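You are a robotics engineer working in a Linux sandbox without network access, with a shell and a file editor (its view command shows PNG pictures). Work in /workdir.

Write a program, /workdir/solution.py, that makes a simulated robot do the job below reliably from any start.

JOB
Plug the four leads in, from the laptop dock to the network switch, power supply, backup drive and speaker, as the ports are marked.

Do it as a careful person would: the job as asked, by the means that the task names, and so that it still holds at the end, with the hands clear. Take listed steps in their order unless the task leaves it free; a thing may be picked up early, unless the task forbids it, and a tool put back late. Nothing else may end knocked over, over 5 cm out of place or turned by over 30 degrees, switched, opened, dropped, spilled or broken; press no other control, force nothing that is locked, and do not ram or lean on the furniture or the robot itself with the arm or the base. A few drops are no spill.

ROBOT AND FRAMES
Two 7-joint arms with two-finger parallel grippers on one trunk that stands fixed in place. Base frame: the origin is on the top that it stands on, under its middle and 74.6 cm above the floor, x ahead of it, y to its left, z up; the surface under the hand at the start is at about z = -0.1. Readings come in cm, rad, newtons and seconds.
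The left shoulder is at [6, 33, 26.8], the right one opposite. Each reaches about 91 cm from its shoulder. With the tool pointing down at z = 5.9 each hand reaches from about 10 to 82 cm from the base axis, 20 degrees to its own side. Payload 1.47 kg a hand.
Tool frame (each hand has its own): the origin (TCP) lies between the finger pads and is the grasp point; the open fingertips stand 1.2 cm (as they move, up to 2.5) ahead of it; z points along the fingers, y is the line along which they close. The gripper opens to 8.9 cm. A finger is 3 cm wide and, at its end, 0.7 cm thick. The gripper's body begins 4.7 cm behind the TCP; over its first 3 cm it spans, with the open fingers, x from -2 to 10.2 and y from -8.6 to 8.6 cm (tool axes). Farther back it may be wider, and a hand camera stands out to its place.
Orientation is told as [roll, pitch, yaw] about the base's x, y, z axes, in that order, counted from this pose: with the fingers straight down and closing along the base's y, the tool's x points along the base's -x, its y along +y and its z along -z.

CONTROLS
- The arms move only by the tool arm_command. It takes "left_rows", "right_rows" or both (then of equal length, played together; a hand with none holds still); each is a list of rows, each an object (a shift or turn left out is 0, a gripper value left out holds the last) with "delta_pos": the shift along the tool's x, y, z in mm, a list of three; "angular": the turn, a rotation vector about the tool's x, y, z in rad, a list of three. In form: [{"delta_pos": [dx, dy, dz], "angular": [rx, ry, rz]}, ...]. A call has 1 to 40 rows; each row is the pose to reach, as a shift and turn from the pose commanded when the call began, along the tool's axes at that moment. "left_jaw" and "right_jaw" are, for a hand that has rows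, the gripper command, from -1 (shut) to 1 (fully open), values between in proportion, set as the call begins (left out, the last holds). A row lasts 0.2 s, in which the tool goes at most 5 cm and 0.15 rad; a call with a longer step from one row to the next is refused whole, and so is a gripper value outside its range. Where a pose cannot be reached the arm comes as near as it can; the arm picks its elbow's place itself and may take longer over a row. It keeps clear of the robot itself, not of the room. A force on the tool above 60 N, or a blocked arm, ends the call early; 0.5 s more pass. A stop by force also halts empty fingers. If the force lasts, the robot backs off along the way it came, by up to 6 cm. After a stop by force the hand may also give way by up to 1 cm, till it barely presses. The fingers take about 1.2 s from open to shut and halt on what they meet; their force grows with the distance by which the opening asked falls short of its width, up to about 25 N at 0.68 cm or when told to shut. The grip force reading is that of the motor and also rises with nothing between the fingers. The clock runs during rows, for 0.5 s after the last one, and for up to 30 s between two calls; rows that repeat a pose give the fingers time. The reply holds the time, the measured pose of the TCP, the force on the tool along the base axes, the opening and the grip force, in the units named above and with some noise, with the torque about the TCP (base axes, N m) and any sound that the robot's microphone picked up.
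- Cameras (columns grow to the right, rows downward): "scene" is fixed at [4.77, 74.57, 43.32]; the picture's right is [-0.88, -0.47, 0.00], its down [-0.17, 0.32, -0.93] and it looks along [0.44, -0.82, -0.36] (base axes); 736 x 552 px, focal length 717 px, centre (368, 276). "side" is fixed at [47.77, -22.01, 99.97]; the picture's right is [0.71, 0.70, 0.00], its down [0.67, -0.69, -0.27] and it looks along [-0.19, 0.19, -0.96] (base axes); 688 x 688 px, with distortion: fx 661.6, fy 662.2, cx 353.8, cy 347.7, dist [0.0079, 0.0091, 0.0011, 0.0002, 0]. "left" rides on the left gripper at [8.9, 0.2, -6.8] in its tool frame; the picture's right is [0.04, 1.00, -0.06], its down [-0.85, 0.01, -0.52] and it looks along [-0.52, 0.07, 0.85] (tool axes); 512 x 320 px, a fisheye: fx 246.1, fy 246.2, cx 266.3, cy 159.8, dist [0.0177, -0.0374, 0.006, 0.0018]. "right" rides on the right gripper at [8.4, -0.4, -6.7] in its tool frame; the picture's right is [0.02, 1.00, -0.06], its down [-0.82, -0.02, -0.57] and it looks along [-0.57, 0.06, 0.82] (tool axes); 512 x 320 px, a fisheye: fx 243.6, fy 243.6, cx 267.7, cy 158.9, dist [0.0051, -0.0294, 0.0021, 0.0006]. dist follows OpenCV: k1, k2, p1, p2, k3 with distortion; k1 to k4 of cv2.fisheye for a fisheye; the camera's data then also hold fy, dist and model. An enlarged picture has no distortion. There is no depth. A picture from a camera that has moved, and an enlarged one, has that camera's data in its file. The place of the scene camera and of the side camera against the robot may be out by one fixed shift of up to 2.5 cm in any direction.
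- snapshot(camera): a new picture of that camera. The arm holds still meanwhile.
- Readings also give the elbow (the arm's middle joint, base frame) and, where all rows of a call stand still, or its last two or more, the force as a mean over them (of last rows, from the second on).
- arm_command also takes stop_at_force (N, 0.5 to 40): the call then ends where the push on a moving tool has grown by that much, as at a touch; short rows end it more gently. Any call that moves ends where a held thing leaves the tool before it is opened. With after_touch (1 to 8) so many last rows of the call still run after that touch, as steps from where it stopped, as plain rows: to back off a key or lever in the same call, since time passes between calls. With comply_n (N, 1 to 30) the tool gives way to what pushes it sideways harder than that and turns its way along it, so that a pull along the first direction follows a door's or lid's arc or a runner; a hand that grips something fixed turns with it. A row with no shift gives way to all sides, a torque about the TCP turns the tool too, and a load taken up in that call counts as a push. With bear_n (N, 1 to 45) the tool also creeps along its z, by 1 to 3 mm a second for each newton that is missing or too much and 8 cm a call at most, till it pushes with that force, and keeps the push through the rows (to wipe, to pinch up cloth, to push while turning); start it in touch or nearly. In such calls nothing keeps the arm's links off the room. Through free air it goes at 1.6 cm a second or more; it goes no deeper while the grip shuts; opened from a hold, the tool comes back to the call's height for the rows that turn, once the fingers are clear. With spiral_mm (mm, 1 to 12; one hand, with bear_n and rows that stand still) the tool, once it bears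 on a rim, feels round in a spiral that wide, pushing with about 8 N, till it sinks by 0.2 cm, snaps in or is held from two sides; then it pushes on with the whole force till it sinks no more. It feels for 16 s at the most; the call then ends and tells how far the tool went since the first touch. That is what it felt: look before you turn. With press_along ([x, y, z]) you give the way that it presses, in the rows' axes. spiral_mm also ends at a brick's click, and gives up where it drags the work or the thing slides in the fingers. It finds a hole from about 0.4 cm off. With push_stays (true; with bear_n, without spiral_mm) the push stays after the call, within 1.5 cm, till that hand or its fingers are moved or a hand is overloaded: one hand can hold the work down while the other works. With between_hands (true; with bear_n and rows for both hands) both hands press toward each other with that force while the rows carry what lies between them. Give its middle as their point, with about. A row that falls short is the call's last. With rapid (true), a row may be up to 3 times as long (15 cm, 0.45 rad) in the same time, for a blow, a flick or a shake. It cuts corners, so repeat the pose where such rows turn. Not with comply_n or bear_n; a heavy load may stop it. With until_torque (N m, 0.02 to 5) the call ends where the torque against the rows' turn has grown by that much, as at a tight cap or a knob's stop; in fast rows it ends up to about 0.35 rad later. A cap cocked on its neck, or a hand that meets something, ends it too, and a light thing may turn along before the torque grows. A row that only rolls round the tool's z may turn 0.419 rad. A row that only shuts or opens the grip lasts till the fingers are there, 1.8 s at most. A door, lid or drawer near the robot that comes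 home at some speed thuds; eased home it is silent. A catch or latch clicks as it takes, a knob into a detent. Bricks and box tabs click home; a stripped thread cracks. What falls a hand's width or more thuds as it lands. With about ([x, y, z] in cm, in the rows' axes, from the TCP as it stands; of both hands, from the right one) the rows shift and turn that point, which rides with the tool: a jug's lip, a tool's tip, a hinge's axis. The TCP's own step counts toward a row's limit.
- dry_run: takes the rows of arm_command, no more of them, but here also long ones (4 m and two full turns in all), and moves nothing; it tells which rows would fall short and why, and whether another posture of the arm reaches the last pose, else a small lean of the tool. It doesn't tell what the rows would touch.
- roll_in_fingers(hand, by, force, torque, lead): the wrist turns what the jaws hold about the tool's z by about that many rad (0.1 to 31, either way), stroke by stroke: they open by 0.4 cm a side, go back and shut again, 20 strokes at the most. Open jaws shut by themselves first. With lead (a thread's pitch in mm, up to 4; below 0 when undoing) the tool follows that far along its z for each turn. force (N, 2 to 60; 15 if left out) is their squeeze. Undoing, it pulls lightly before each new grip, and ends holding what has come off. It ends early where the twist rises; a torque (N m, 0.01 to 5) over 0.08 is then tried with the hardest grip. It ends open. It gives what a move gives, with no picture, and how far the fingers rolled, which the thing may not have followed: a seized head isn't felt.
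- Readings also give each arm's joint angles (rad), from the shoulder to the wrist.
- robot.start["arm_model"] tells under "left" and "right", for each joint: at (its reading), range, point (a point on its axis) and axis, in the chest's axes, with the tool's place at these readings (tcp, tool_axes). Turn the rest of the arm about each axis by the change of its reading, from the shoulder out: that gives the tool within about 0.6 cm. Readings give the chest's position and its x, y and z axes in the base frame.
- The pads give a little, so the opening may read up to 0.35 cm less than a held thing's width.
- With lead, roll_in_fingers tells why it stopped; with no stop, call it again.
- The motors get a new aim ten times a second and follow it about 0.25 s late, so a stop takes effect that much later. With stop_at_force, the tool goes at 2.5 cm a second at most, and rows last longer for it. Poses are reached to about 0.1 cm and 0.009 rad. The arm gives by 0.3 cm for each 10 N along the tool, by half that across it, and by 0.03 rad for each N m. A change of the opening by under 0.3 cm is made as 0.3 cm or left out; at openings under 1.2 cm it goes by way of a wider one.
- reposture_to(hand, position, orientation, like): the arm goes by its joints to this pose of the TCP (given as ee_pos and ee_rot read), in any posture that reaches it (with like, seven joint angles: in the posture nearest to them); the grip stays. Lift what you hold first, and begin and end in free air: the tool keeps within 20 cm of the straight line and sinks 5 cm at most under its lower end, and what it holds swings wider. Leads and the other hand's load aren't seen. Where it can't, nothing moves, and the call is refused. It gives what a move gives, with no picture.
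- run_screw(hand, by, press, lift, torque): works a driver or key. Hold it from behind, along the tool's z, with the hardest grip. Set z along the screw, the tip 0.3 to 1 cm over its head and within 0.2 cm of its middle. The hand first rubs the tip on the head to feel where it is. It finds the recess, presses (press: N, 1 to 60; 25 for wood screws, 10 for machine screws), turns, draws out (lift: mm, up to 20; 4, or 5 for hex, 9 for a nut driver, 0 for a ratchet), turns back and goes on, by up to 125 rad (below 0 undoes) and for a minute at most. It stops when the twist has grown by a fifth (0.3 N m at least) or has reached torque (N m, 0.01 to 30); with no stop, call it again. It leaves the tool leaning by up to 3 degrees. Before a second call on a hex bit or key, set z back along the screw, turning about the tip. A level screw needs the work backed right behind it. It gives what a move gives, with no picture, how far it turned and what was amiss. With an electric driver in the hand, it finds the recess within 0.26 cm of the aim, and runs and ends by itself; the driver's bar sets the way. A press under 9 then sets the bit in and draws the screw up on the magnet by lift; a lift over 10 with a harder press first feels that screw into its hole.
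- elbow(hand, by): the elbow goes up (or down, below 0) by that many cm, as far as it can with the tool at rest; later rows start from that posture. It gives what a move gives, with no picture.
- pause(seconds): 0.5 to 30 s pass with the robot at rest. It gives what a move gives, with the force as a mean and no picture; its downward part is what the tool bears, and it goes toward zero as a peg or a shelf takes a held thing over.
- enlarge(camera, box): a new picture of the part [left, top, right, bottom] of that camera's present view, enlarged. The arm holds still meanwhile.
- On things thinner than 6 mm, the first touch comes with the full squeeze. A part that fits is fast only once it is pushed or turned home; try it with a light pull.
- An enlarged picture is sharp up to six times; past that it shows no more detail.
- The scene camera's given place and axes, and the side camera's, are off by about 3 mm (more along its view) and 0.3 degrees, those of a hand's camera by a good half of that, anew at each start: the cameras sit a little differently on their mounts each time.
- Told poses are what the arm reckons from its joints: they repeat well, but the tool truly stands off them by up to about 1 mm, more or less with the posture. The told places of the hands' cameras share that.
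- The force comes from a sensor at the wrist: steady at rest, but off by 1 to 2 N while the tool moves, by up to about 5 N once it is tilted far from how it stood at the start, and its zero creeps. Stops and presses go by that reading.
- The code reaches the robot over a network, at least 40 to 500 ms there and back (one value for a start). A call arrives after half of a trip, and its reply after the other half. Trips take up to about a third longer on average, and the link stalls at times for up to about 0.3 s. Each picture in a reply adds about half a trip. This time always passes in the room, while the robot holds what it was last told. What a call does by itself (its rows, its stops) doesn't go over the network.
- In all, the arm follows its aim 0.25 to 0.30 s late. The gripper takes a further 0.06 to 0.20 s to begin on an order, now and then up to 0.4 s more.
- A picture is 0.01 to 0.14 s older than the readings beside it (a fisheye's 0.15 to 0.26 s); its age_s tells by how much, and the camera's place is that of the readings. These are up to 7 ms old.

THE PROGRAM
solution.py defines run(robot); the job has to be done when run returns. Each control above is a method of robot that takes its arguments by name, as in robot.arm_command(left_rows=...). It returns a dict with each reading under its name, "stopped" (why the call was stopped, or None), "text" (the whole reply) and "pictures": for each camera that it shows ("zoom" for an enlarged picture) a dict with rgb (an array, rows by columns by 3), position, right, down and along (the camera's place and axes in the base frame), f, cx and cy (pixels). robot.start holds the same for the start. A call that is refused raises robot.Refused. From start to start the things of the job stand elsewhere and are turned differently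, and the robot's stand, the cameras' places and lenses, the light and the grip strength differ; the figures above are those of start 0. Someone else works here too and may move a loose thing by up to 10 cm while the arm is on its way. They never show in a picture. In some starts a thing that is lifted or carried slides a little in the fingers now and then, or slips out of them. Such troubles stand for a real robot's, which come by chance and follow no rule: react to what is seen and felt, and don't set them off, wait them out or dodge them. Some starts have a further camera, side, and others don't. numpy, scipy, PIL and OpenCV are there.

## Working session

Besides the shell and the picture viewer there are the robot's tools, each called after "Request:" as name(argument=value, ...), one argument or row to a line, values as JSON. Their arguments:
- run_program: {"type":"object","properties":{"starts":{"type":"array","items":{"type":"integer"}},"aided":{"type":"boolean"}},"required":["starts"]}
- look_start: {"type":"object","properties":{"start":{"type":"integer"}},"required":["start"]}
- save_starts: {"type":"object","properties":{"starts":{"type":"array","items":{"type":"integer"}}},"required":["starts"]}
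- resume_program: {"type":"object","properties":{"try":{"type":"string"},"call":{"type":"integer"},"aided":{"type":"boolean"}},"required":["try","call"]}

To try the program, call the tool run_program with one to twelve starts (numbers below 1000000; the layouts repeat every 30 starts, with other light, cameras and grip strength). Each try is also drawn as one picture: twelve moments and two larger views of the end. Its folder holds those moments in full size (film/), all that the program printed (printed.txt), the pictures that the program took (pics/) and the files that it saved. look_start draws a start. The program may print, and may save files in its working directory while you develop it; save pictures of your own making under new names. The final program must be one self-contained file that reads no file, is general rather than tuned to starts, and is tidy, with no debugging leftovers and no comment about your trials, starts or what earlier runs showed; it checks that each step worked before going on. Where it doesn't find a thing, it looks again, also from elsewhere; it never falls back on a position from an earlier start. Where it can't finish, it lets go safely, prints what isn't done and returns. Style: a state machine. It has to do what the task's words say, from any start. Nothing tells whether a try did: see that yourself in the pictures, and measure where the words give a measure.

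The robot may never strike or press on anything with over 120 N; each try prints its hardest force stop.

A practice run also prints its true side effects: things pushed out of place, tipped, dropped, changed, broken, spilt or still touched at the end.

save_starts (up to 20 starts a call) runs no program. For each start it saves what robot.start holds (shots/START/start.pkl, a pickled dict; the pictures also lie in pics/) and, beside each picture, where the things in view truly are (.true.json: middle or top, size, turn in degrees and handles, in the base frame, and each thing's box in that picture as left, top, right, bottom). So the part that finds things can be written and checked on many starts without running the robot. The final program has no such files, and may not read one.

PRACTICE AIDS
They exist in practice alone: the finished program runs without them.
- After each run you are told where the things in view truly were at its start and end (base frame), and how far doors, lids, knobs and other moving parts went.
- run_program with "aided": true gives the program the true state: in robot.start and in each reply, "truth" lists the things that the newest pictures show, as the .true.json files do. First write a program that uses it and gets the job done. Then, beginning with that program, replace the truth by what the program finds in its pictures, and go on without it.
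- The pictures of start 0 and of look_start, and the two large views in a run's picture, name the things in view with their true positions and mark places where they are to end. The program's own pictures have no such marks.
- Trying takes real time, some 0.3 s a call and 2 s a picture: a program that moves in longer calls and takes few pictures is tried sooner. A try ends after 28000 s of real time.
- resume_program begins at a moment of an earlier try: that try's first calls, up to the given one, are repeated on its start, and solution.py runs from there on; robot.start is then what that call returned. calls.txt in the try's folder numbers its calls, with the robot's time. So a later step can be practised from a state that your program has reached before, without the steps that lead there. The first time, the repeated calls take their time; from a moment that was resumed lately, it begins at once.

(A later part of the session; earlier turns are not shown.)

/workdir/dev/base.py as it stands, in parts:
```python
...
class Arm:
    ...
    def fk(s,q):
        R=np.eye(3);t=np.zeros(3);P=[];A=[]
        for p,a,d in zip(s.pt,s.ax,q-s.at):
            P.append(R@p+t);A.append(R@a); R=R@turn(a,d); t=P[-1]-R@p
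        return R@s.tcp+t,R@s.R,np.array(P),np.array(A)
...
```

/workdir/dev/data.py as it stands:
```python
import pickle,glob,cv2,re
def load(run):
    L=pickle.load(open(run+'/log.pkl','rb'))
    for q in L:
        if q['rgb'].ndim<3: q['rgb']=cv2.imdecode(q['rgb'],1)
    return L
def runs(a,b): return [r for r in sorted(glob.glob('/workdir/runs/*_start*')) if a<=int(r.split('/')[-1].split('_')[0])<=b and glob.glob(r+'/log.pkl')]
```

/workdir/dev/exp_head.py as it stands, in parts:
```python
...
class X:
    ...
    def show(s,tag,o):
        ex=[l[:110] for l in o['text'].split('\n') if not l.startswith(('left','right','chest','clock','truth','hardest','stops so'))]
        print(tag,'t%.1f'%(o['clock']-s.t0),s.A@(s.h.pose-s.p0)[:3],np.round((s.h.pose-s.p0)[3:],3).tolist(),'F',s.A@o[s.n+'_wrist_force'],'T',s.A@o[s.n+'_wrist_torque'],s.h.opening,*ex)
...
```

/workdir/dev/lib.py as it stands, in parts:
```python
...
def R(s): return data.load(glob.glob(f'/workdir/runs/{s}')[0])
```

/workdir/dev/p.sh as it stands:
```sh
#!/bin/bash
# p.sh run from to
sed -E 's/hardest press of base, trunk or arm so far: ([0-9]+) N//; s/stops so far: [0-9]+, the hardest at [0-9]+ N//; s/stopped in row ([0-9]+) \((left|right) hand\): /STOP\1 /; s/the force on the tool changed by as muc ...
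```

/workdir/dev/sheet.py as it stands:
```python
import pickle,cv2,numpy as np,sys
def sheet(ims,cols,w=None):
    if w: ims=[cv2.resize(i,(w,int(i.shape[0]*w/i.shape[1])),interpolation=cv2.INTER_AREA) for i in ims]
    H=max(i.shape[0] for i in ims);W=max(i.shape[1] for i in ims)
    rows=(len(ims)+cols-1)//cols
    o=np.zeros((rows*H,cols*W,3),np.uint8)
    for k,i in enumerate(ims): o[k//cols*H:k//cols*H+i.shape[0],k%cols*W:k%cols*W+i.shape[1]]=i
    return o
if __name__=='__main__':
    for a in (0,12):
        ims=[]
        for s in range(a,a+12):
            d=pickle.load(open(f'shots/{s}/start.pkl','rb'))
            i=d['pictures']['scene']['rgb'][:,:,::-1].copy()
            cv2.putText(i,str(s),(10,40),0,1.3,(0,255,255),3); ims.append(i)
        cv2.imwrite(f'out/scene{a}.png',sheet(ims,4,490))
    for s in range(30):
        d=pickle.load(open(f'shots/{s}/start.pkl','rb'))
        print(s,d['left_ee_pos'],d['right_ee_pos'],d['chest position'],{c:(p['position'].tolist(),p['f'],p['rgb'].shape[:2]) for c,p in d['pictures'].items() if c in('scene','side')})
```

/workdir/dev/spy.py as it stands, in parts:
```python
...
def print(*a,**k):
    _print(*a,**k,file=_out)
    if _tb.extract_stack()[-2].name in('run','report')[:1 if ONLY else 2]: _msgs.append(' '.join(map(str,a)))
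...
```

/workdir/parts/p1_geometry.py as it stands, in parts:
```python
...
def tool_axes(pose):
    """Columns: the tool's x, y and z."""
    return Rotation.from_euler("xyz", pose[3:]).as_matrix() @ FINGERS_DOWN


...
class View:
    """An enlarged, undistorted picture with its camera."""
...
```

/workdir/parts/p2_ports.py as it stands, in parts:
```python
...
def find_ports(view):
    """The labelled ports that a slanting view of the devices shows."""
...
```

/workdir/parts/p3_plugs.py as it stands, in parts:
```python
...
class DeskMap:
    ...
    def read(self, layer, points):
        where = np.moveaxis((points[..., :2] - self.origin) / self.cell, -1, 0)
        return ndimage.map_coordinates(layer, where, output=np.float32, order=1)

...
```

```bash
cd /workdir && cat > /tmp/a.py <<'E'
exec(open('/workdir/dev/lib.py').read())
L=R('038_start179')
for k,q in enumerate(L):
    if q['tag']!='read_ports': continue
    v=View(q,tool_axes(q['pose'])@q['err'])
    print(k,q['cam'],q['pose'][:3],*[f'{p.lead.name} {p.mouth} {p.match:.2f}' for p in find_ports(v)],sep=' | ')
E
python /tmp/a.py; dev/p.sh 038_179 | head -40
```

```text
4 | right | [ 44.17 -18.42  43.8 ]
5 | right | [ 44.17 -18.42  43.8 ]
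6 | right | [ 44.17 -18.42  43.8 ]
7 | right | [ 44.2  -18.27  43.63]
8 | right | [ 44.2  -18.27  43.63]
9 | right | [ 44.2  -18.27  43.63]
10 | left | [38.01 11.92 19.52] | network [44.14  3.16  2.73] 0.98 | sound [43.23 -1.15  2.59] 0.91 | drive [42.09 -5.27  2.73] 0.94 | power [45.24  7.37  2.65] 0.87
11 | left | [38.01 11.92 19.52] | power [45.29  7.35  2.61] 0.94 | power [48.15 19.27  2.65] 0.84
12 | left | [38.01 11.92 19.52] | power [48.2  19.29  2.61] 0.92 | network [51.32 33.01  2.85] 0.76
13 | left | [39.99 19.05 19.49] | power [48.24 19.33  2.59] 0.92
14 | left | [39.99 19.05 19.49] | network [51.44 33.2   2.75] 0.96
15 | left | [39.99 19.05 19.49]
16 | left | [40.27 20.51 19.5 ] | network [51.4  33.22  2.79] 0.96
17 | left | [40.27 20.51 19.5 ]
18 | left | [40.27 20.51 19.5 ]
19 | left | [40.72 22.38 19.49] | network [51.45 33.24  2.73] 0.97
20 | left | [40.72 22.38 19.49] | network [51.46 33.25  2.74] 0.97
21 | left | [40.72 22.38 19.49]
22 | left | [40.83 22.24 19.47] | network [44.23  3.21  2.64] 0.95 | power [45.27  7.44  2.63] 0.90
23 | left | [40.83 22.24 19.47] | power [48.26 19.35  2.56] 0.92
24 | left | [40.83 22.24 19.47] | network [51.48 33.25  2.71] 0.97
25 | left | [37.49  4.68 19.49] | drive [42.06 -5.37  2.76] 0.96 | drive [ 39.25 -17.37   2.63] 0.86
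26 | left | [37.49  4.68 19.49] | network [44.13  3.04  2.73] 0.97 | sound [43.2  -1.21  2.61] 0.93 | power [45.26  7.28  2.62] 0.95
27 | left | [37.49  4.68 19.49] | power [48.15 19.19  2.62] 0.88 | power [45.25  7.28  2.62] 0.88
28 | right | [ 44.15 -18.07  43.36]
29 | right | [ 44.15 -18.07  43.36]
30 | right | [ 44.15 -18.07  43.36]
31 | right | [ 44.12 -17.96  43.14]
32 | right | [ 44.12 -17.96  43.14]
33 | right | [ 44.12 -17.96  43.14]
34 | right | [ 43.36 -16.33  40.77]
35 | right | [ 43.36 -16.33  40.77]
36 | right | [ 43.36 -16.33  40.77]
== get_ready call 0 t 0 pic 0
 1 l [29.02 34.03 31.99] [0. 0. 1.] [-0.1 0.1 0.1] 8.89 
 2 r [ 37.06 -19.33 32.24] [ 0.1 0.07 -0.39] [0.2 0.2 0.1] 8.89 E-39 J2.2,1.4 the right forearm leant on something, up to 61 N stopped (right hand): the arm was blocked
 3 l [26. 37.99 27.99] [0. 0. 0.] [ 0.1 0.2 -0.2] 8.89 
 4 l [26.01 38.01 27.98] [0. 0. 0.] [0.1 0.1 0. ] 8.89 
 7 r [ 44.16 -18.55 44. ] [ 0.89 -0.8 -1.43] [-0.2 -0.2 -0.5] 8.89 E-40 J2.4,1.1 the right forearm leant on something, up to 28 N stopped (right hand): the arm was blocked (forearm on something outside)
 8 r [ 44.14 -18.54 43.98] [ 0.89 -0.8 -1.43] [-0.1 -0.2 -0.3] 8.89 E-40 J2.4,1.1 the right forearm leant on something, up to 10 N
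 cam [array([ 0.14, -0.28, 0.16]), array([-0.1 , 0.18, -0.06])]
== read_ports call 10 t 20 pic 4
 11 l [26.01 38.01 27.97] [0. 0. 0.] [0. 0.3 0.1] 8.89 the right forearm leant on something, up to 10 N
 12 r [ 44.17 -18.42 43.8 ] [ 0.88 -0.8 -1.42] [ 0. -0.2 -0.2] 8.89 E-40 J2.4,1.0 the right forearm leant on something, up to 51 N STOP2 the arm was blocked (forearm on something outside)
 16 r [ 44.2 -18.27 43.63] [ 0.88 -0.8 -1.41] [-0.1 0. -0.2] 8.89 E-40 J2.4,1.0 the right forearm leant on something, up to 48 N STOP2 the arm was blocked (forearm on something outside)
 20 r [ 44.18 -18.2 43.47] [ 0.87 -0.8 -1.39] [ 0.1 -0.4 -0.1] 8.89 E-40 J2.4,1.0 the right forearm leant on something, up to 56 N STOP2 the arm was blocked (forearm on something outside)
 21 l [38.01 11.92 19.52] [-0. -0.15 0. ] [ 0.3 0.4 -0.2] 8.89 the right forearm leant on something, up to 22 N
 25 l [39.99 19.05 19.49] [ 0. -0.16 0. ] [ 0. 0.5 -0.2] 8.89 the right forearm leant on something, up to 20 N
 29 l [40.27 20.51 19.5 ] [ 0.01 -0.15 0. ] [0.4 0.3 0. ] 8.89 the right forearm leant on something, up to 18 N
 33 l [40.72 22.38 19.49] [ 0.01 -0.15 0. ] [ 0.2 0.3 -0.1] 8.89 the right forearm leant on something, up to 20 N
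 37 l [40.83 22.24 19.47] [ 0.01 -0.16 0. ] [ 0. 0.1 -0.1] 8.89 the right forearm leant on something, up to 8 N
 41 l [37.49 4.68 19.49] [ 0. -0.15 0. ] [ 0. 0.3 -0.1] 8.89 the right forearm leant on something, up to 20 N
 45 l [25.98 38.04 28.02] [-0. 0. 0.] [-0.1 0.3 0. ] 8.89 the right forearm leant on something, up to 19 N
 46 r [ 44.15 -18.07 43.36] [ 0.86 -0.8 -1.38] [0.2 0. 0. ] 8.89 E-40 J2.4,1.0 the right forearm leant on something, up to 57 N STOP2 the arm was blocked (forearm on something outside)
 50 r [ 44.12 -17.96 43.14] [ 0.85 -0.79 -1.37] [ 0.1 -0.1 -0.1] 8.89 E-39 J2.4,1.0 the right forearm leant on something, up to 58 N STOP2 the arm was blocked (forearm on something outside)
 54 r [ 43.36 -16.33 40.77] [ 0.76 -0.74 -1.23] [ 0.2 0.2 -0.2] 8.89 E-39 J2.5,0.9 the right forearm leant on something, up to 55 N STOP4 the arm was blocked (forearm on something outside)
read_ports: not all ports could be read
== withdraw call 57 t 73 pic 37
 58 r [ 42.78 -16.41 40.23] [ 0.72 -0.72 -1.18] [ 0. -0.2 -0.4] 8.89 E-38 J2.5,0.8 the right forearm leant on something, up to 136 N STOP3 the arm was blocked (forearm on something outside)
Not done: the ports were not found, so no lead is plugged in.
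END t 78 cpu 24
```

```bash
cd /workdir && ls runs/038_start179 runs/038_start179/film runs/038_start179/pics | head -60; head -20 runs/038_start179/calls.txt; ls shots | tr '\n' ' '
```

```text
runs/038_start179:
calls.txt
film
film.png
log.pkl
pics
printed.txt
solution.py
trace.txt

runs/038_start179/film:
00_0s.png
01_5s.png
02_14s.png
03_25s.png
04_31s.png
05_36s.png
06_43s.png
07_48s.png
08_55s.png
09_68s.png
10_73s.png
11_78s.png

runs/038_start179/pics:
000_left.json
000_left.png
000_right.json
000_right.png
000_scene.json
000_scene.png
000_side.json
000_side.png
007_zoom.json
007_zoom.png
008_zoom.json
008_zoom.png
012_zoom.json
012_zoom.png
013_zoom.json
013_zoom.png
016_zoom.json
016_zoom.png
017_zoom.json
017_zoom.png
018_zoom.json
018_zoom.png
021_zoom.json
021_zoom.png
022_zoom.json
022_zoom.png
023_zoom.json
023_zoom.png
027_zoom.json
027_zoom.png
028_zoom.json
028_zoom.png
029_zoom.json
029_zoom.png
032_zoom.json
1 5.2 s reposture_to
2 8.0 s reposture_to
3 13.5 s reposture_to
4 14.9 s arm_command
5 15.1 s enlarge
6 15.4 s enlarge
7 18.5 s reposture_to
8 19.8 s arm_command
9 20.1 s enlarge
10 20.4 s enlarge
11 21.8 s arm_command
12 22.9 s arm_command
13 23.1 s enlarge
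14 24.2 s enlarge
15 25.2 s enlarge
16 26.8 s arm_command
17 27.0 s enlarge
18 28.2 s enlarge
19 29.3 s enlarge
20 31.2 s arm_command
0 1 10 11 12 13 14 15 16 17 18 19 2 20 21 22 23 24 25 26 27 28 29 3 4 5 6 7 8 9 
```

View /workdir/runs/038_start179/film.png

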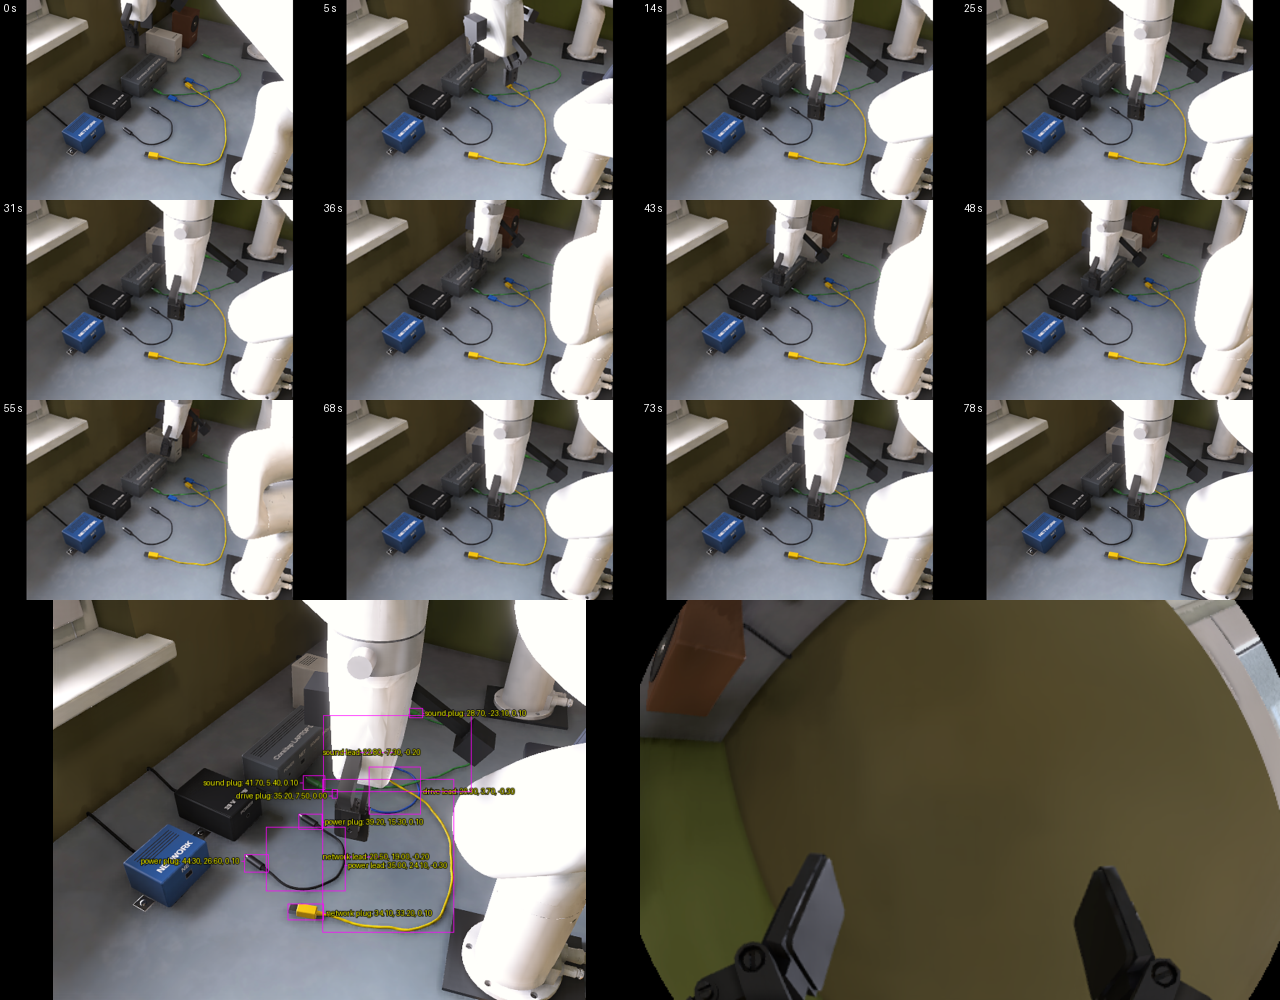

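```bash
cd /workdir && cat > /tmp/a.py <<'E'
import pickle,numpy as np
np.set_printoptions(precision=2,suppress=True,linewidth=200)
for s in range(30):
    d=pickle.load(open(f'shots/{s}/start.pkl','rb'))
    print(s,*[np.array(d[k]) for k in('left_ee_pos','left_elbow','right_ee_pos','right_elbow','right_joint angles')])
E
python /tmp/a.py; grep -l "leant" runs/*/trace.txt
```

```text
0 [37.3  11.9  31.91] [ 3.2 37.6 56.1] [ 36.26 -14.8   32.17] [  3.09 -41.59  55.1 ] [ 1.02 -0.47 -0.38  2.18 -0.17  1.4  -2.43]
1 [38.39  7.72 37.  ] [ 5.41 34.21 56.51] [ 46.11 -23.21  29.52] [ 11.1  -47.6   52.29] [ 1.6  -0.61 -1.07  2.05 -0.53  1.43 -2.44]
2 [43.84 14.78 27.59] [ 6.52 34.99 56.51] [ 45.11 -21.25  30.7 ] [ 11.11 -46.9   52.62] [ 1.61 -0.59 -1.03  2.04 -0.5   1.45 -2.41]
3 [37.76 10.16 33.73] [ 4.5 36.8 56.3] [ 46.95 -18.8   26.61] [ 12.89 -44.31  53.48] [ 1.74 -0.5  -1.19  2.06 -0.48  1.31 -2.42]
4 [40.59 22.24 32.28] [ 5.1  45.71 53.71] [ 42.06 -19.35  31.  ] [  5.6 -41.5  55.3] [ 1.15 -0.41 -0.65  2.12 -0.25  1.37 -2.55]
5 [40.15 23.03 30.24] [ 4.59 46.59 53.2 ] [ 43.46 -15.82  27.09] [  7.32 -37.99  56.11] [ 1.16 -0.28 -0.66  2.14 -0.18  1.23 -2.56]
6 [42.76 17.65 28.78] [ 7.21 41.3  55.41] [ 35.99 -15.61  33.34] [  3.1  -42.69  54.8 ] [ 1.07 -0.5  -0.42  2.16 -0.2   1.44 -2.41]
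7 [37.24 27.54 31.67] [-1.9  44.19 53.19] [38.73 -6.03 30.86] [  5.49 -32.91  56.59] [ 0.61 -0.19  0.07  2.01  0.01  1.32 -2.46]
8 [43.08 26.15 32.85] [ 5.39 45.8  53.71] [ 43.35 -16.27  25.49] [  7.31 -38.3   56.09] [ 1.16 -0.28 -0.68  2.19 -0.19  1.18 -2.56]
9 [42.24 18.88 28.08] [ 3.1  35.61 56.29] [37.91 -9.84 29.05] [  4.61 -36.38  56.3 ] [ 0.86 -0.29 -0.21  2.15 -0.06  1.27 -2.46]
10 [36.2  14.99 34.04] [ 2.49 41.   55.3 ] [ 46.53 -19.77  28.07] [ 12.29 -45.2   53.18] [ 1.69 -0.53 -1.14  2.05 -0.49  1.36 -2.42]
11 [43.11 16.97 25.6 ] [ 5.71 36.5  56.37] [ 41.43 -20.8   25.45] [  5.19 -42.81  54.91] [ 1.14 -0.46 -0.7   2.29 -0.3   1.22 -2.54]
12 [40.06 50.03 32.71] [ 5.6  24.89 55.4 ] [38.98  3.23 28.97] [ 10.41 -28.31  55.88] [ 0.76  0.04  0.07  1.82 -0.    1.29 -2.31]
13 [42.31 18.78 31.37] [11.89 48.4  51.6 ] [38.23 -8.49 29.04] [  4.9  -35.01  56.5 ] [ 0.79 -0.25 -0.13  2.12 -0.03  1.27 -2.46]
14 [40.72 22.02 26.13] [ 5.51 45.89 53.62] [ 35.81 -15.8   35.52] [  3.1  -42.6   54.81] [ 1.07 -0.5  -0.41  2.1  -0.19  1.51 -2.42]
15 [42.31 18.73 28.96] [ 6.82 42.29 55.1 ] [ 35.9  -15.59  32.27] [  2.61 -42.3   54.88] [ 1.02 -0.5  -0.38  2.2  -0.18  1.41 -2.43]
16 [34.66 18.17 35.12] [ 0.2  42.69 54.4 ] [ 36.14 -15.01  33.06] [  3.1  -41.88  55.11] [ 1.04 -0.47 -0.39  2.16 -0.18  1.43 -2.42]
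17 [38.23  8.32 36.4 ] [ 5.11 34.8  56.48] [ 38.48 -25.76  30.34] [  1.9  -47.6   52.39] [ 1.09 -0.67 -0.65  2.27 -0.39  1.44 -2.53]
18 [39.85 23.58 30.6 ] [ 1.3  41.81 54.81] [ 44.64 -12.03  27.4 ] [  7.68 -32.9   56.48] [ 0.69 -0.13 -0.19  2.05 -0.03  1.22 -2.62]
19 [39.44 24.2  33.2 ] [ 0.62 41.49 54.8 ] [ 44.98 -10.99  26.36] [  8.19 -31.81  56.51] [ 0.54 -0.09 -0.02  2.04 -0.    1.19 -2.62]
20 [42.94 17.24 30.03] [ 7.4  40.79 55.5 ] [ 41.51 -20.54  27.82] [  5.1  -42.71  54.89] [ 1.14 -0.46 -0.68  2.23 -0.29  1.29 -2.54]
21 [42.58 18.15 27.53] [ 7.11 41.71 55.2 ] [ 36.49 -14.31  32.51] [  3.29 -41.1   55.3 ] [ 1.03 -0.45 -0.38  2.16 -0.17  1.41 -2.43]
22 [41.28 20.96 32.41] [ 5.7  44.49 54.28] [ 35.78 -15.86  35.72] [  3.09 -42.6   54.8 ] [ 1.07 -0.5  -0.41  2.1  -0.19  1.51 -2.42]
23 [42.59 18.01 28.57] [ 7.1 41.7 55.3] [ 45.67 -21.28  28.35] [ 11.61 -47.    52.5 ] [ 1.64 -0.59 -1.08  2.08 -0.52  1.39 -2.4 ]
24 [42.26 18.92 29.97] [ 6.71 42.51 55.01] [ 35.85 -15.77  33.43] [  3.01 -42.9   54.7 ] [ 1.07 -0.51 -0.42  2.17 -0.2   1.45 -2.42]
25 [37.75 10.32 33.28] [ 4.39 36.9  56.31] [ 41.1  -21.28  28.89] [  4.7 -43.5  54.6] [ 1.13 -0.49 -0.67  2.22 -0.3   1.33 -2.54]
26 [39.92 50.14 32.72] [ 4.98 25.49 55.6 ] [46.24 -2.83 33.75] [ 12.3  -28.61  55.61] [ 0.5   0.09  0.15  1.63 -0.02  1.43 -2.49]
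27 [41.37 20.7  27.79] [ 6.   44.51 54.31] [ 43.12 -16.76  30.17] [  6.71 -39.11  55.9 ] [ 1.15 -0.32 -0.64  2.09 -0.2   1.32 -2.56]
28 [37.44 11.48 32.8 ] [ 3.7  37.7  56.12] [ 43.83 -14.9   26.5 ] [  7.69 -37.    56.19] [ 1.16 -0.24 -0.65  2.13 -0.16  1.21 -2.56]
29 [44.2  22.81 26.87] [ 6.48 42.4  55.  ] [ 37.24 -12.17  32.34] [  4.01 -39.    55.91] [ 0.98 -0.38 -0.32  2.12 -0.12  1.38 -2.44]
runs/019_start62/trace.txt
runs/019_start82/trace.txt
runs/021_start89/trace.txt
runs/026_start89/trace.txt
runs/038_start179/trace.txt
```

```bash
cd /workdir && for r in 019_62 019_82 021_89 026_89; do echo $r; dev/p.sh $r | grep -n -B1 leant | head -6; done; ls runs | grep -E "start(29|59|89|119|149)$"; dev/p.sh 034_149 1 8; ls shots/29/pics
```

```text
019_62
413- pic | 69 | s [44.66 3.98] -0.05 m0.67
414: 350 r [ 29.35 -22.64 26.41] [ 0.01 -0.01 -0.03] [-0.2 0. -0.4] 8.9  E-52 J2.6,1.4 the right forearm leant on something, up to 255 N STOP6 the arm was blocked (forearm on something outside)
--
419- pic | 72
420: 356 r [ 27.12 -22.94 28.16] [ 0. -0.02 -0.01] [ 0.1 0.1 -0.3] 8.9  E-52 J2.6,1.5 the right forearm leant on something, up to 148 N STOP8 the arm was blocked (forearm on something outside)
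--
019_82
843-== check_seat call 734 t 1122 pic 279 power power supply
844: 735 r [ 30.07 -17.83 26.1 ] [ 0.01 -0.02 0.01] [ 2.2 -1.6 1.1] 8.88  E-54 J2.5,1.5 the right forearm leant on something, up to 188 N STOP12 the arm was blocked (forearm on something outside)
845: 736 l [51.21 17.99 13.6 ] [0. 0. 0.01] [ 0. -0.5 -0.1] 8.83  the right forearm leant on something, up to 71 N
021_89
2- 1 l [28.96 33.97 31.97] [ 0. -0. 1.] [0.3 0. 0. ] 8.88 
3: 2 r [ 34.9 -16.31 33.05] [ 0.04 0.02 -0.19] [ 0.2 -0.1 -0.1] 8.88 E-40 J2.2,1.4 the right forearm leant on something, up to 36 N stopped (right hand): the arm was blocked
026_89
2- 1 l [28.96 33.97 31.97] [ 0. -0. 1.] [0.3 0. 0. ] 8.88 
3: 2 r [ 34.9 -16.31 33.05] [ 0.04 0.02 -0.19] [ 0.2 -0.1 -0.1] 8.88 E-40 J2.2,1.4 the right forearm leant on something, up to 36 N stopped (right hand): the arm was blocked
021_start89
026_start89
032_start149
000_left.json
000_left.png
000_left.true.json
000_right.json
000_right.png
000_right.true.json
000_scene.json
000_scene.png
000_scene.true.json
000_side.json
000_side.png
000_side.true.json
```

```bash
cd /workdir && python -c "
import cv2,numpy as np,sys
sys.path.insert(0,'dev')
from sheet import sheet
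ims=[cv2.imread(f'runs/038_start179/pics/000_{c}.png') for c in('scene','side','left','right')]
cv2.imwrite('out/show.png',sheet(ims,2,None))"; cat runs/038_start179/pics/000_side.json; cat runs/038_start179/pics/000_scene.json
```

```text
{"position": [15.63, 7.78, 102.53], "right": [-0.8587, -0.5125, 0.0], "down": [-0.5094, 0.8535, -0.11], "along": [0.0564, -0.0945, -0.9939], "f": 784.6, "cx": 359.0, "cy": 341.3, "fy": 782.2, "dist": [-0.0382, 0.003, -0.0006, -0.0018, 0], "model": "radial", "age_s": 0.05}{"position": [19.21, 77.1, 62.86], "right": [-0.9562, -0.2928, 0.0], "down": [-0.1934, 0.6318, -0.7506], "along": [0.2197, -0.7177, -0.6608], "f": 758.3, "cx": 368.0, "cy": 276.0, "age_s": 0.031}
```

View /workdir/out/show.png

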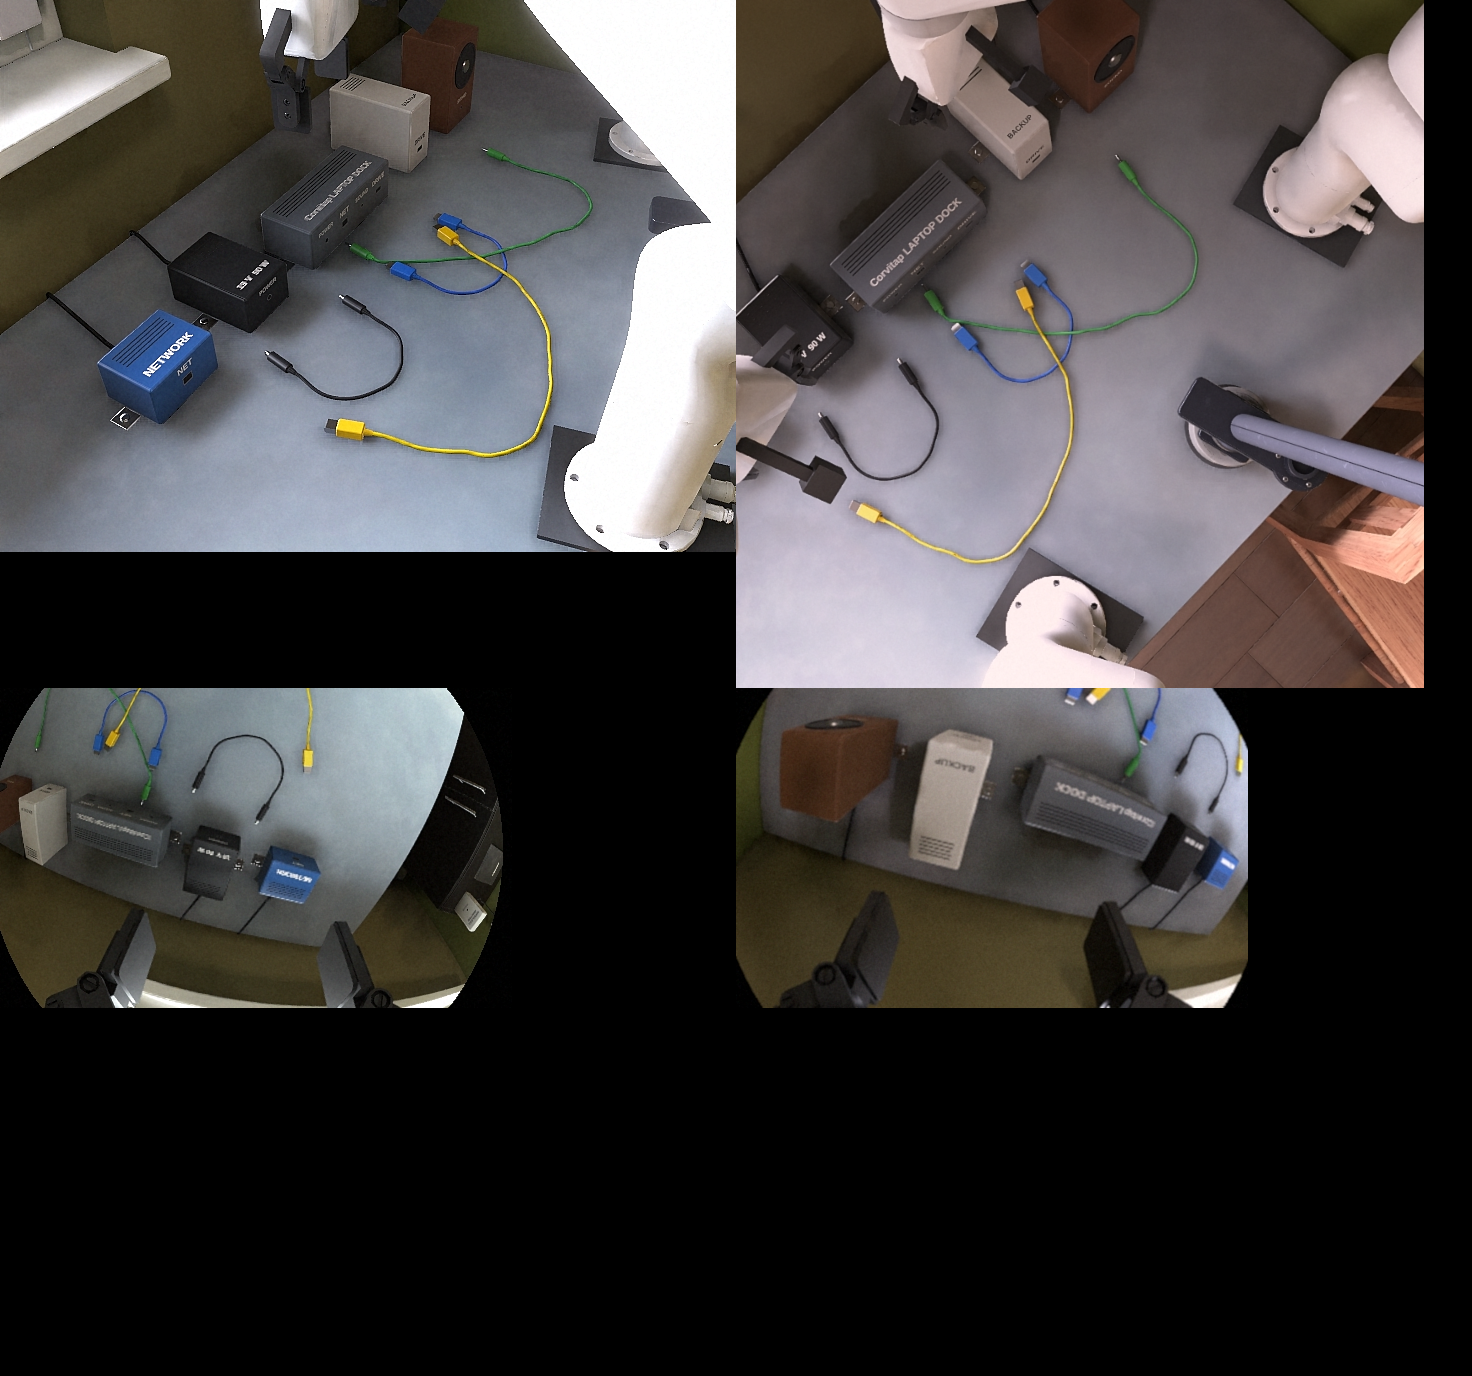

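```bash
cd /workdir && ls dev; grep -l "arm_model" dev/*.py; python -c "
import pickle,json
d=pickle.load(open('shots/29/start.pkl','rb'))
print(d['arm_model']['right'])
print(open('shots/29/pics/000_scene.true.json').read()[:1500])"
```

```text
base.py
c.py
chk.py
data.py
depths.py
ed.py
exp.sh
exp_head.py
h2.py
holds.py
kin.py
lib.py
lint.py
p.sh
seat2.py
seat3.py
seat4.py
sheet.py
show.py
spy.py
sw.py
t1.py
t2.py
t3.py
t4.py
t5.py
t6.py
t7.py
t8.py
t9.py
tilt.py
truth.py
dev/base.py
{'at': [0.9793, -0.37507, -0.32289, 2.11866, -0.11798, 1.38038, -2.44049], 'range': [[-3.05433, 3.05433], [-2.02458, 2.05949], [-3.05433, 3.05433], [-0.05236, 3.15905], [-3.05433, 3.05433], [-1.65806, 3.10669], [-3.05433, 3.05433]], 'point': [[6.0, -33.0, 0.0], [6.0, -33.0, 0.0], [0.02, -41.91, 27.27], [3.98, -38.99, 29.09], [31.41, -17.09, 30.2], [31.41, -17.09, 30.2], [37.23, -12.18, 20.51]], 'axis': [[0.0, 0.0, 1.0], [-0.8302, 0.5575, 0.0], [-0.2042, -0.3041, 0.9305], [-0.6227, 0.7738, 0.1162], [0.7512, 0.6327, -0.1882], [-0.6441, 0.7649, 0.0006], [0.0004, 0.0012, -1.0]], 'slides': [False, False, False, False, False, False, False], 'tcp': [37.23, -12.17, 5.53], 'tool_axes': [[-1.0, 0.0012, -0.0004], [0.0012, 1.0, 0.0012], [0.0004, 0.0012, -1.0]]}
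{"time_s": 0.0, "things": [{"name": "network lead", "centre": [20.5, 19.0, -0.2], "corners": [[29.6, 0.3, 0.2], [31.8, 33.0, 0.1], [17.5, 30.4, -0.3], [20.9, 5.5, 0.0]], "top_z": 0.2, "box": [336, 229, 481, 463]}, {"name": "network plug", "centre": [31.5, -1.0, 0.1], "size": [1.5, 1.3, 5.0], "yaw": -125.0, "tilt": 88, "foot_top_z": [-0.6, 0.9], "box": [309, 212, 344, 233]}, {"name": "network plug", "centre": [34.1, 33.1, 0.1], "size": [1.5, 1.3, 5.0], "yaw": -87.0, "tilt": 90, "foot_top_z": [-0.5, 0.8], "box": [288, 453, 336, 473]}, {"name": "power lead", "centre": [35.0, 24.1, -0.3], "corners": [[42.3, 27.6, 0.0], [35.5, 29.0, -0.3], [32.0, 20.1, -0.3], [37.2, 16.3, 0.0]], "top_z": 0.0, "box": [236, 332, 337, 437]}, {"name": "power plug", "centre": [39.2, 15.3, 0.1], "size": [1.2, 1.2, 4.8], "yaw": -114.0, "tilt": 90, "foot_top_z": [-0.5, 0.7], "box": [247, 319, 286, 335]}, {"name": "power plug", "centre": [44.3, 26.6, 0.1], "size": [1.2, 1.2, 4.8], "yaw": -114.0, "tilt": 90, "foot_top_z": [-0.5, 0.7], "box": [197, 405, 237, 423]}, {"name": "drive lead", "centre": [26.3, 3.7, -0.3], "corners": [[33.1, 8.1, -0.1], [26.1, 8.6, -0.3], [24.2, -1.1, -0.3], [29.6, -3.8, -0.1]], "top_z": -0.1, "box": [318, 207, 396, 287]}, {"name": "drive plug", "centre": [35.2, 7.5, 0.0], "size": [1.7, 1.0, 4.8], "yaw": -106.0, "tilt": 90, "foot_top_z": [-0.5, 0.5], "box": [280, 266, 319, 284]}, {"name": "drive plug", "centre": [31.7, -4.4, 0.0], "size": [1.7, 1.0, 4.8], "yaw": -106.0, "tilt": 90,
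```

```bash
cd /workdir && cat dev/kin.py; cat dev/truth.py; grep -n -A28 "arm_model" dev/base.py | head -70; python -c "
import json
for t in json.load(open('shots/29/pics/000_scene.true.json'))['things']:
    if 'lead' not in t['name'] and 'plug' not in t['name']: print(t)"
```

```text
import sys; sys.path.insert(0,'/workdir/dev')
from base import *
np.set_printoptions(precision=2,suppress=True,linewidth=200)
d=pickle.load(open('/workdir/shots/0/start.pkl','rb'))
A={h:Arm(d,h) for h in('left','right')}
t,Q,P,_=A['right'].fk(np.array([1.841,-1.62,-1.449,2.274,-1.52,1.7,-3.065])); print(t,rpy(Q),P[3])
for h,p,y,pt in(('right',[48.9,-30.1,2.5],.94,-.37),('right',[53,-32,4.7],.23,-.37),('right',[45,-36,4.7],-.25,-.37),('right',[27,-26,2.5],-.3,-.37),('right',[30,-38,2.5],-.6,-.37),('right',[24,-24,2.5],-.5,0),('right',[17,-8,2.5],1.3,0),('left',[19,24,2.5],.5,0),('right',[19,24,2.5],.5,0),('left',[49,27,2.5],-1.3,0),('left',[48,35,4.7],.2,0),('left',[24,23,2.5],.4,0),('left',[30,26,2.5],0,0)):
    for side in(-1,1):
        t=time.time();q,e,el=A[h].ik(np.array(p),tool_R(y,pt),side);print(h,p,y,pt,side,q,round(e,2),el,round(time.time()-t,2))
import json,glob
def truth(s):
    o={}
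    for f in glob.glob(f'/workdir/shots/{s}/pics/*.true.json'):
        for t in json.load(open(f))['things']:
            o[(t['name'],tuple(t['centre']))]=t
    return [o[k] for k in sorted(o)]
if __name__=='__main__':
    for s in range(30):
        T=truth(s)
        print(s,' | '.join(f"{t['name'][:1]} {t['centre'][0]:.0f},{t['centre'][1]:.0f},{t['centre'][2]} y{t.get('yaw'):.0f}"+(f" t{t.get('tilt')}" if t.get('tilt')!=90 else '') for t in T if 'plug' in t['name']))
    print({(t['name'],tuple(t.get('size',()))) for s in range(30) for t in truth(s)})
62:        m=start['arm_model'][h]; s.h=h
63-        s.at=np.array(m['at']); s.lim=np.array(m['range']); c=np.array(start['chest position'])
64-        s.pt=np.array(m['point'])+c; s.ax=np.array(m['axis']); s.tcp=np.array(m['tcp'])+c; s.R=np.array(m['tool_axes']).T
65-    def fk(s,q):
66-        R=np.eye(3);t=np.zeros(3);P=[];A=[]
67-        for p,a,d in zip(s.pt,s.ax,q-s.at):
68-            P.append(R@p+t);A.append(R@a); R=R@turn(a,d); t=P[-1]-R@p
69-        return R@s.tcp+t,R@s.R,np.array(P),np.array(A)
70-    def ik(s,p,R,side,m7=.3):
71-        lo,hi=(s.lim+[.12,-.12]).T
72-        lo[6],hi[6]=(-.6,s.lim[6,1]-m7) if side>0 else (s.lim[6,0]+m7,.6)
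73-        az=np.arctan2(p[1]-s.pt[0,1],p[0]-s.pt[0,0]); lat=np.array([-np.sin(az),np.cos(az),0])
74-        def f(q):
75-            t,Q,P,A=s.fk(q); return np.r_[(t-p)*20,cv2.Rodrigues(Q@R.T)[0].ravel()*400,(P[3]-P[0])@lat*.1,q[2]*.3]
76-        def J(q):
77-            t,Q,P,A=s.fk(q); e=np.cross(A,P[3]-P)@lat*.1; e[3:]=0
78-            return np.vstack([np.cross(A,t-P).T*20,A.T*400,e,np.eye(7)[2]*.3])
79-        r=least_squares(f,[az*s.ax[0,2],.1,0,2.2,0,.8,2.4*side],J,bounds=(lo,hi),max_nfev=60)
80-        return r.x,np.linalg.norm(r.fun[:6])/20,s.fk(r.x)[2][3]
81-def brief(o,h,tag=''):
82-    ex=[l for l in o['text'].split('\n') if not l.startswith(('left','right','chest','clock'))]
83-    print(tag,*[o[h+'_'+k] for k in ('ee_pos','ee_rot','wrist_force','opening','elbow')],o[h+'_joint angles'][6],o['clock'],[e[:60] for e in ex])
84-def rpy(R): return Rot.from_matrix(R@R0).as_euler('xyz').tolist()
85-def repost(b,h,p,R,side):
86-    q,e,el=Arm(b.model,h).ik(np.array(p,float),R,side)
87-    return b.call('reposture_to',hand=h,position=[float(v) for v in p],orientation=rpy(R),like=q.tolist())
```

```bash
cd /workdir && cat > /tmp/a.py <<'E'
import sys,re,glob; sys.path.insert(0,'/workdir/dev')
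from base import *
np.set_printoptions(precision=2,suppress=True,linewidth=200)
# walls from the traces
W={}
for f in sorted(glob.glob('/workdir/runs/*/trace.txt')):
    s=int(re.search(r'start(\d+)',f)[1])%30; T=open(f).read()
    m=re.search(r'desk (\S+) (\S+) \[([^]]*)\] \[\[([^]]*)\]\s*\[([^]]*)\]',T)
    if m:
        yaw=float(m[2]); o=np.array(m[3].split(),float); side=np.array(m[5].split(),float).min()
        W[s]=(yaw,o,side)
pickle.dump(W,open('/tmp/walls.pkl','wb'))
for s in range(30):
    d=pickle.load(open(f'/workdir/shots/{s}/start.pkl','rb')); A=Arm(d,'right')
    if s not in W: print(s,'?'); continue
    yaw,o,side=W[s]; n=np.array([-np.sin(yaw),np.cos(yaw),0])
    def gap(q):
        P=A.fk(np.array(q))[2]; return ((P-o)@n-side+26.5)
    U=[0.02, -0.87, 0.23, 2.45, 0.17, 1.56, -1.98]; F=[-0.92, -0.77, 0.78, 2.32, -2.63, -1.44, -0.37]
    g=np.array([gap(q) for q in np.linspace(A.at,U,11)]); h=np.array([gap(q) for q in np.linspace(U,F,11)])
    print(s,'yaw %.2f'%yaw,'sh %.1f'%g[0,0],'j3',g[0,2].round(1),g[:,2].min().round(1),g[-1,2].round(1),h[-1,2].round(1),'elbow',g[0,3].round(1),g[:,3].min().round(1),g[-1,3].round(1),h[:,3].min().round(1),h[-1,3].round(1))
print(A.fk(np.array(U))[2],A.fk(np.array(F))[2])
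for q in np.linspace(U,F,6): t,R,P,_=A.fk(q); print(t,R[:,2],P[3],P[4])
E
python /tmp/a.py
```

```text
0 yaw 0.23 sh 36.3 j3 26.9 26.9 41.0 54.9 elbow 28.6 28.6 41.5 41.5 54.0
1 yaw 0.01 sh 31.5 j3 14.7 14.2 31.3 47.8 elbow 16.9 15.9 32.5 32.5 47.9
2 yaw -0.02 sh 28.4 j3 12.0 11.2 27.4 44.3 elbow 14.6 13.2 28.8 28.8 44.5
3 yaw 0.17 sh 33.6 j3 19.6 18.7 37.0 51.8 elbow 21.3 19.9 37.7 37.7 51.1
4 yaw -0.05 sh 24.4 j3 13.5 12.7 22.9 40.0 elbow 15.9 14.7 24.3 24.3 40.4
5 yaw 0.02 sh 23.8 j3 16.5 14.6 23.9 40.3 elbow 18.8 16.3 25.1 25.1 40.3
6 yaw -0.01 sh 29.0 j3 16.6 16.6 28.3 45.1 elbow 19.3 19.0 29.6 29.6 45.3
7 yaw 0.12 sh 23.1 j3 20.5 19.6 25.2 40.6 elbow 23.3 21.6 26.1 26.1 40.2
8 yaw -0.05 sh 23.6 j3 15.9 13.6 21.9 39.1 elbow 18.4 15.4 23.4 23.4 39.5
9 yaw -0.09 sh 21.6 j3 14.7 13.1 19.2 36.7 elbow 18.1 15.6 20.7 20.7 37.2
10 yaw -0.26 sh 20.6 j3 6.8 3.3 14.5 33.1 elbow 10.4 5.7 16.5 16.5 34.4
11 yaw -0.18 sh 23.2 j3 10.7 9.8 18.8 36.9 elbow 13.4 12.0 20.6 20.6 37.9
12 yaw 0.12 sh 12.2 j3 12.9 9.1 14.5 29.8 elbow 16.3 11.1 15.4 15.4 29.4
13 yaw -0.12 sh 19.3 j3 13.6 11.4 16.1 33.9 elbow 17.2 14.0 17.8 17.8 34.6
14 yaw -0.07 sh 23.3 j3 10.5 10.4 21.2 38.6 elbow 13.5 13.1 22.7 22.7 39.0
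15 yaw -0.12 sh 20.6 j3 7.9 7.8 17.6 35.3 elbow 11.0 10.5 19.2 19.2 35.9
16 yaw 0.01 sh 26.3 j3 14.8 14.7 26.0 42.6 elbow 17.4 17.1 27.3 27.3 42.7
17 yaw -0.08 sh 32.0 j3 15.2 15.2 29.7 47.1 elbow 17.0 17.0 31.2 31.2 47.6
18 yaw -0.08 sh 17.8 j3 15.2 11.9 15.6 33.0 elbow 18.0 13.9 17.1 17.1 33.5
19 yaw 0.02 sh 24.8 j3 23.4 21.3 24.8 41.3 elbow 25.9 23.0 26.0 26.0 41.3
20 yaw 0.17 sh 32.9 j3 22.3 22.3 36.3 51.0 elbow 23.5 23.4 37.0 37.0 50.4
21 yaw -0.03 sh 25.6 j3 14.6 14.4 24.6 41.5 elbow 17.4 16.8 26.0 26.0 41.8
22 yaw 0.01 sh 28.2 j3 16.0 16.0 28.1 44.6 elbow 18.6 18.4 29.3 29.3 44.6
23 yaw 0.06 sh 31.0 j3 14.7 14.2 32.0 48.0 elbow 16.8 15.8 33.1 33.1 47.8
24 yaw 0.02 sh 27.7 j3 15.3 15.3 27.7 44.2 elbow 17.9 17.7 28.9 28.9 44.2
25 yaw 0.24 sh 40.5 j3 29.8 29.8 45.5 59.3 elbow 30.6 30.6 46.0 46.0 58.3
26 yaw 0.09 sh 14.0 j3 15.0 12.0 15.5 31.2 elbow 17.8 13.8 16.4 16.4 30.9
27 yaw 0.26 sh 34.4 j3 27.1 26.8 39.6 53.2 elbow 28.3 27.6 40.0 40.0 52.1
28 yaw -0.16 sh 23.9 j3 17.1 13.4 20.0 38.1 elbow 20.2 15.6 21.8 21.8 38.9
29 yaw -0.24 sh 18.1 j3 8.0 6.3 12.3 30.9 elbow 11.8 9.2 14.3 14.3 32.1
[[  6.01 -32.99  26.79]
 [  6.01 -32.99  26.79]
 [-16.38 -33.44  45.69]
 [-13.11 -32.18  49.59]
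 [ 20.61 -25.16  56.46]
 [ 20.61 -25.16  56.46]
 [ 28.   -23.97  46.68]] [[  6.01 -32.99  26.79]
 [  6.01 -32.99  26.79]
 [ -6.35 -16.77  47.83]
 [ -1.79 -16.66  50.42]
 [ 32.03 -25.83  52.77]
 [ 32.03 -25.83  52.77]
 [ 24.97 -23.11  43.05]]
[ 27.84 -24.07  31.7 ] [-0.01 -0.01 -1.  ] [-13.11 -32.18  49.59] [ 20.61 -25.16  56.46]
[ 42.58 -32.79  42.93] [ 0.58 -0.46 -0.67] [-12.18 -28.13  49.85] [ 22.14 -24.36  56.26]
[ 49.77 -26.87  54.1 ] [ 0.91 -0.39 -0.15] [-10.47 -24.43  50.05] [ 24.17 -23.9   55.77]
[ 50.17 -15.17  49.14] [ 0.99  0.06 -0.14] [ -8.08 -21.21  50.21] [ 26.6  -23.94  55.01]
[ 41.48 -13.96  33.87] [ 0.7   0.25 -0.67] [ -5.14 -18.59  50.34] [ 29.27 -24.56  54.  ]
[ 24.99 -23.2   28.07] [ 0.   -0.01 -1.  ] [ -1.79 -16.66  50.42] [ 32.03 -25.83  52.77]
```

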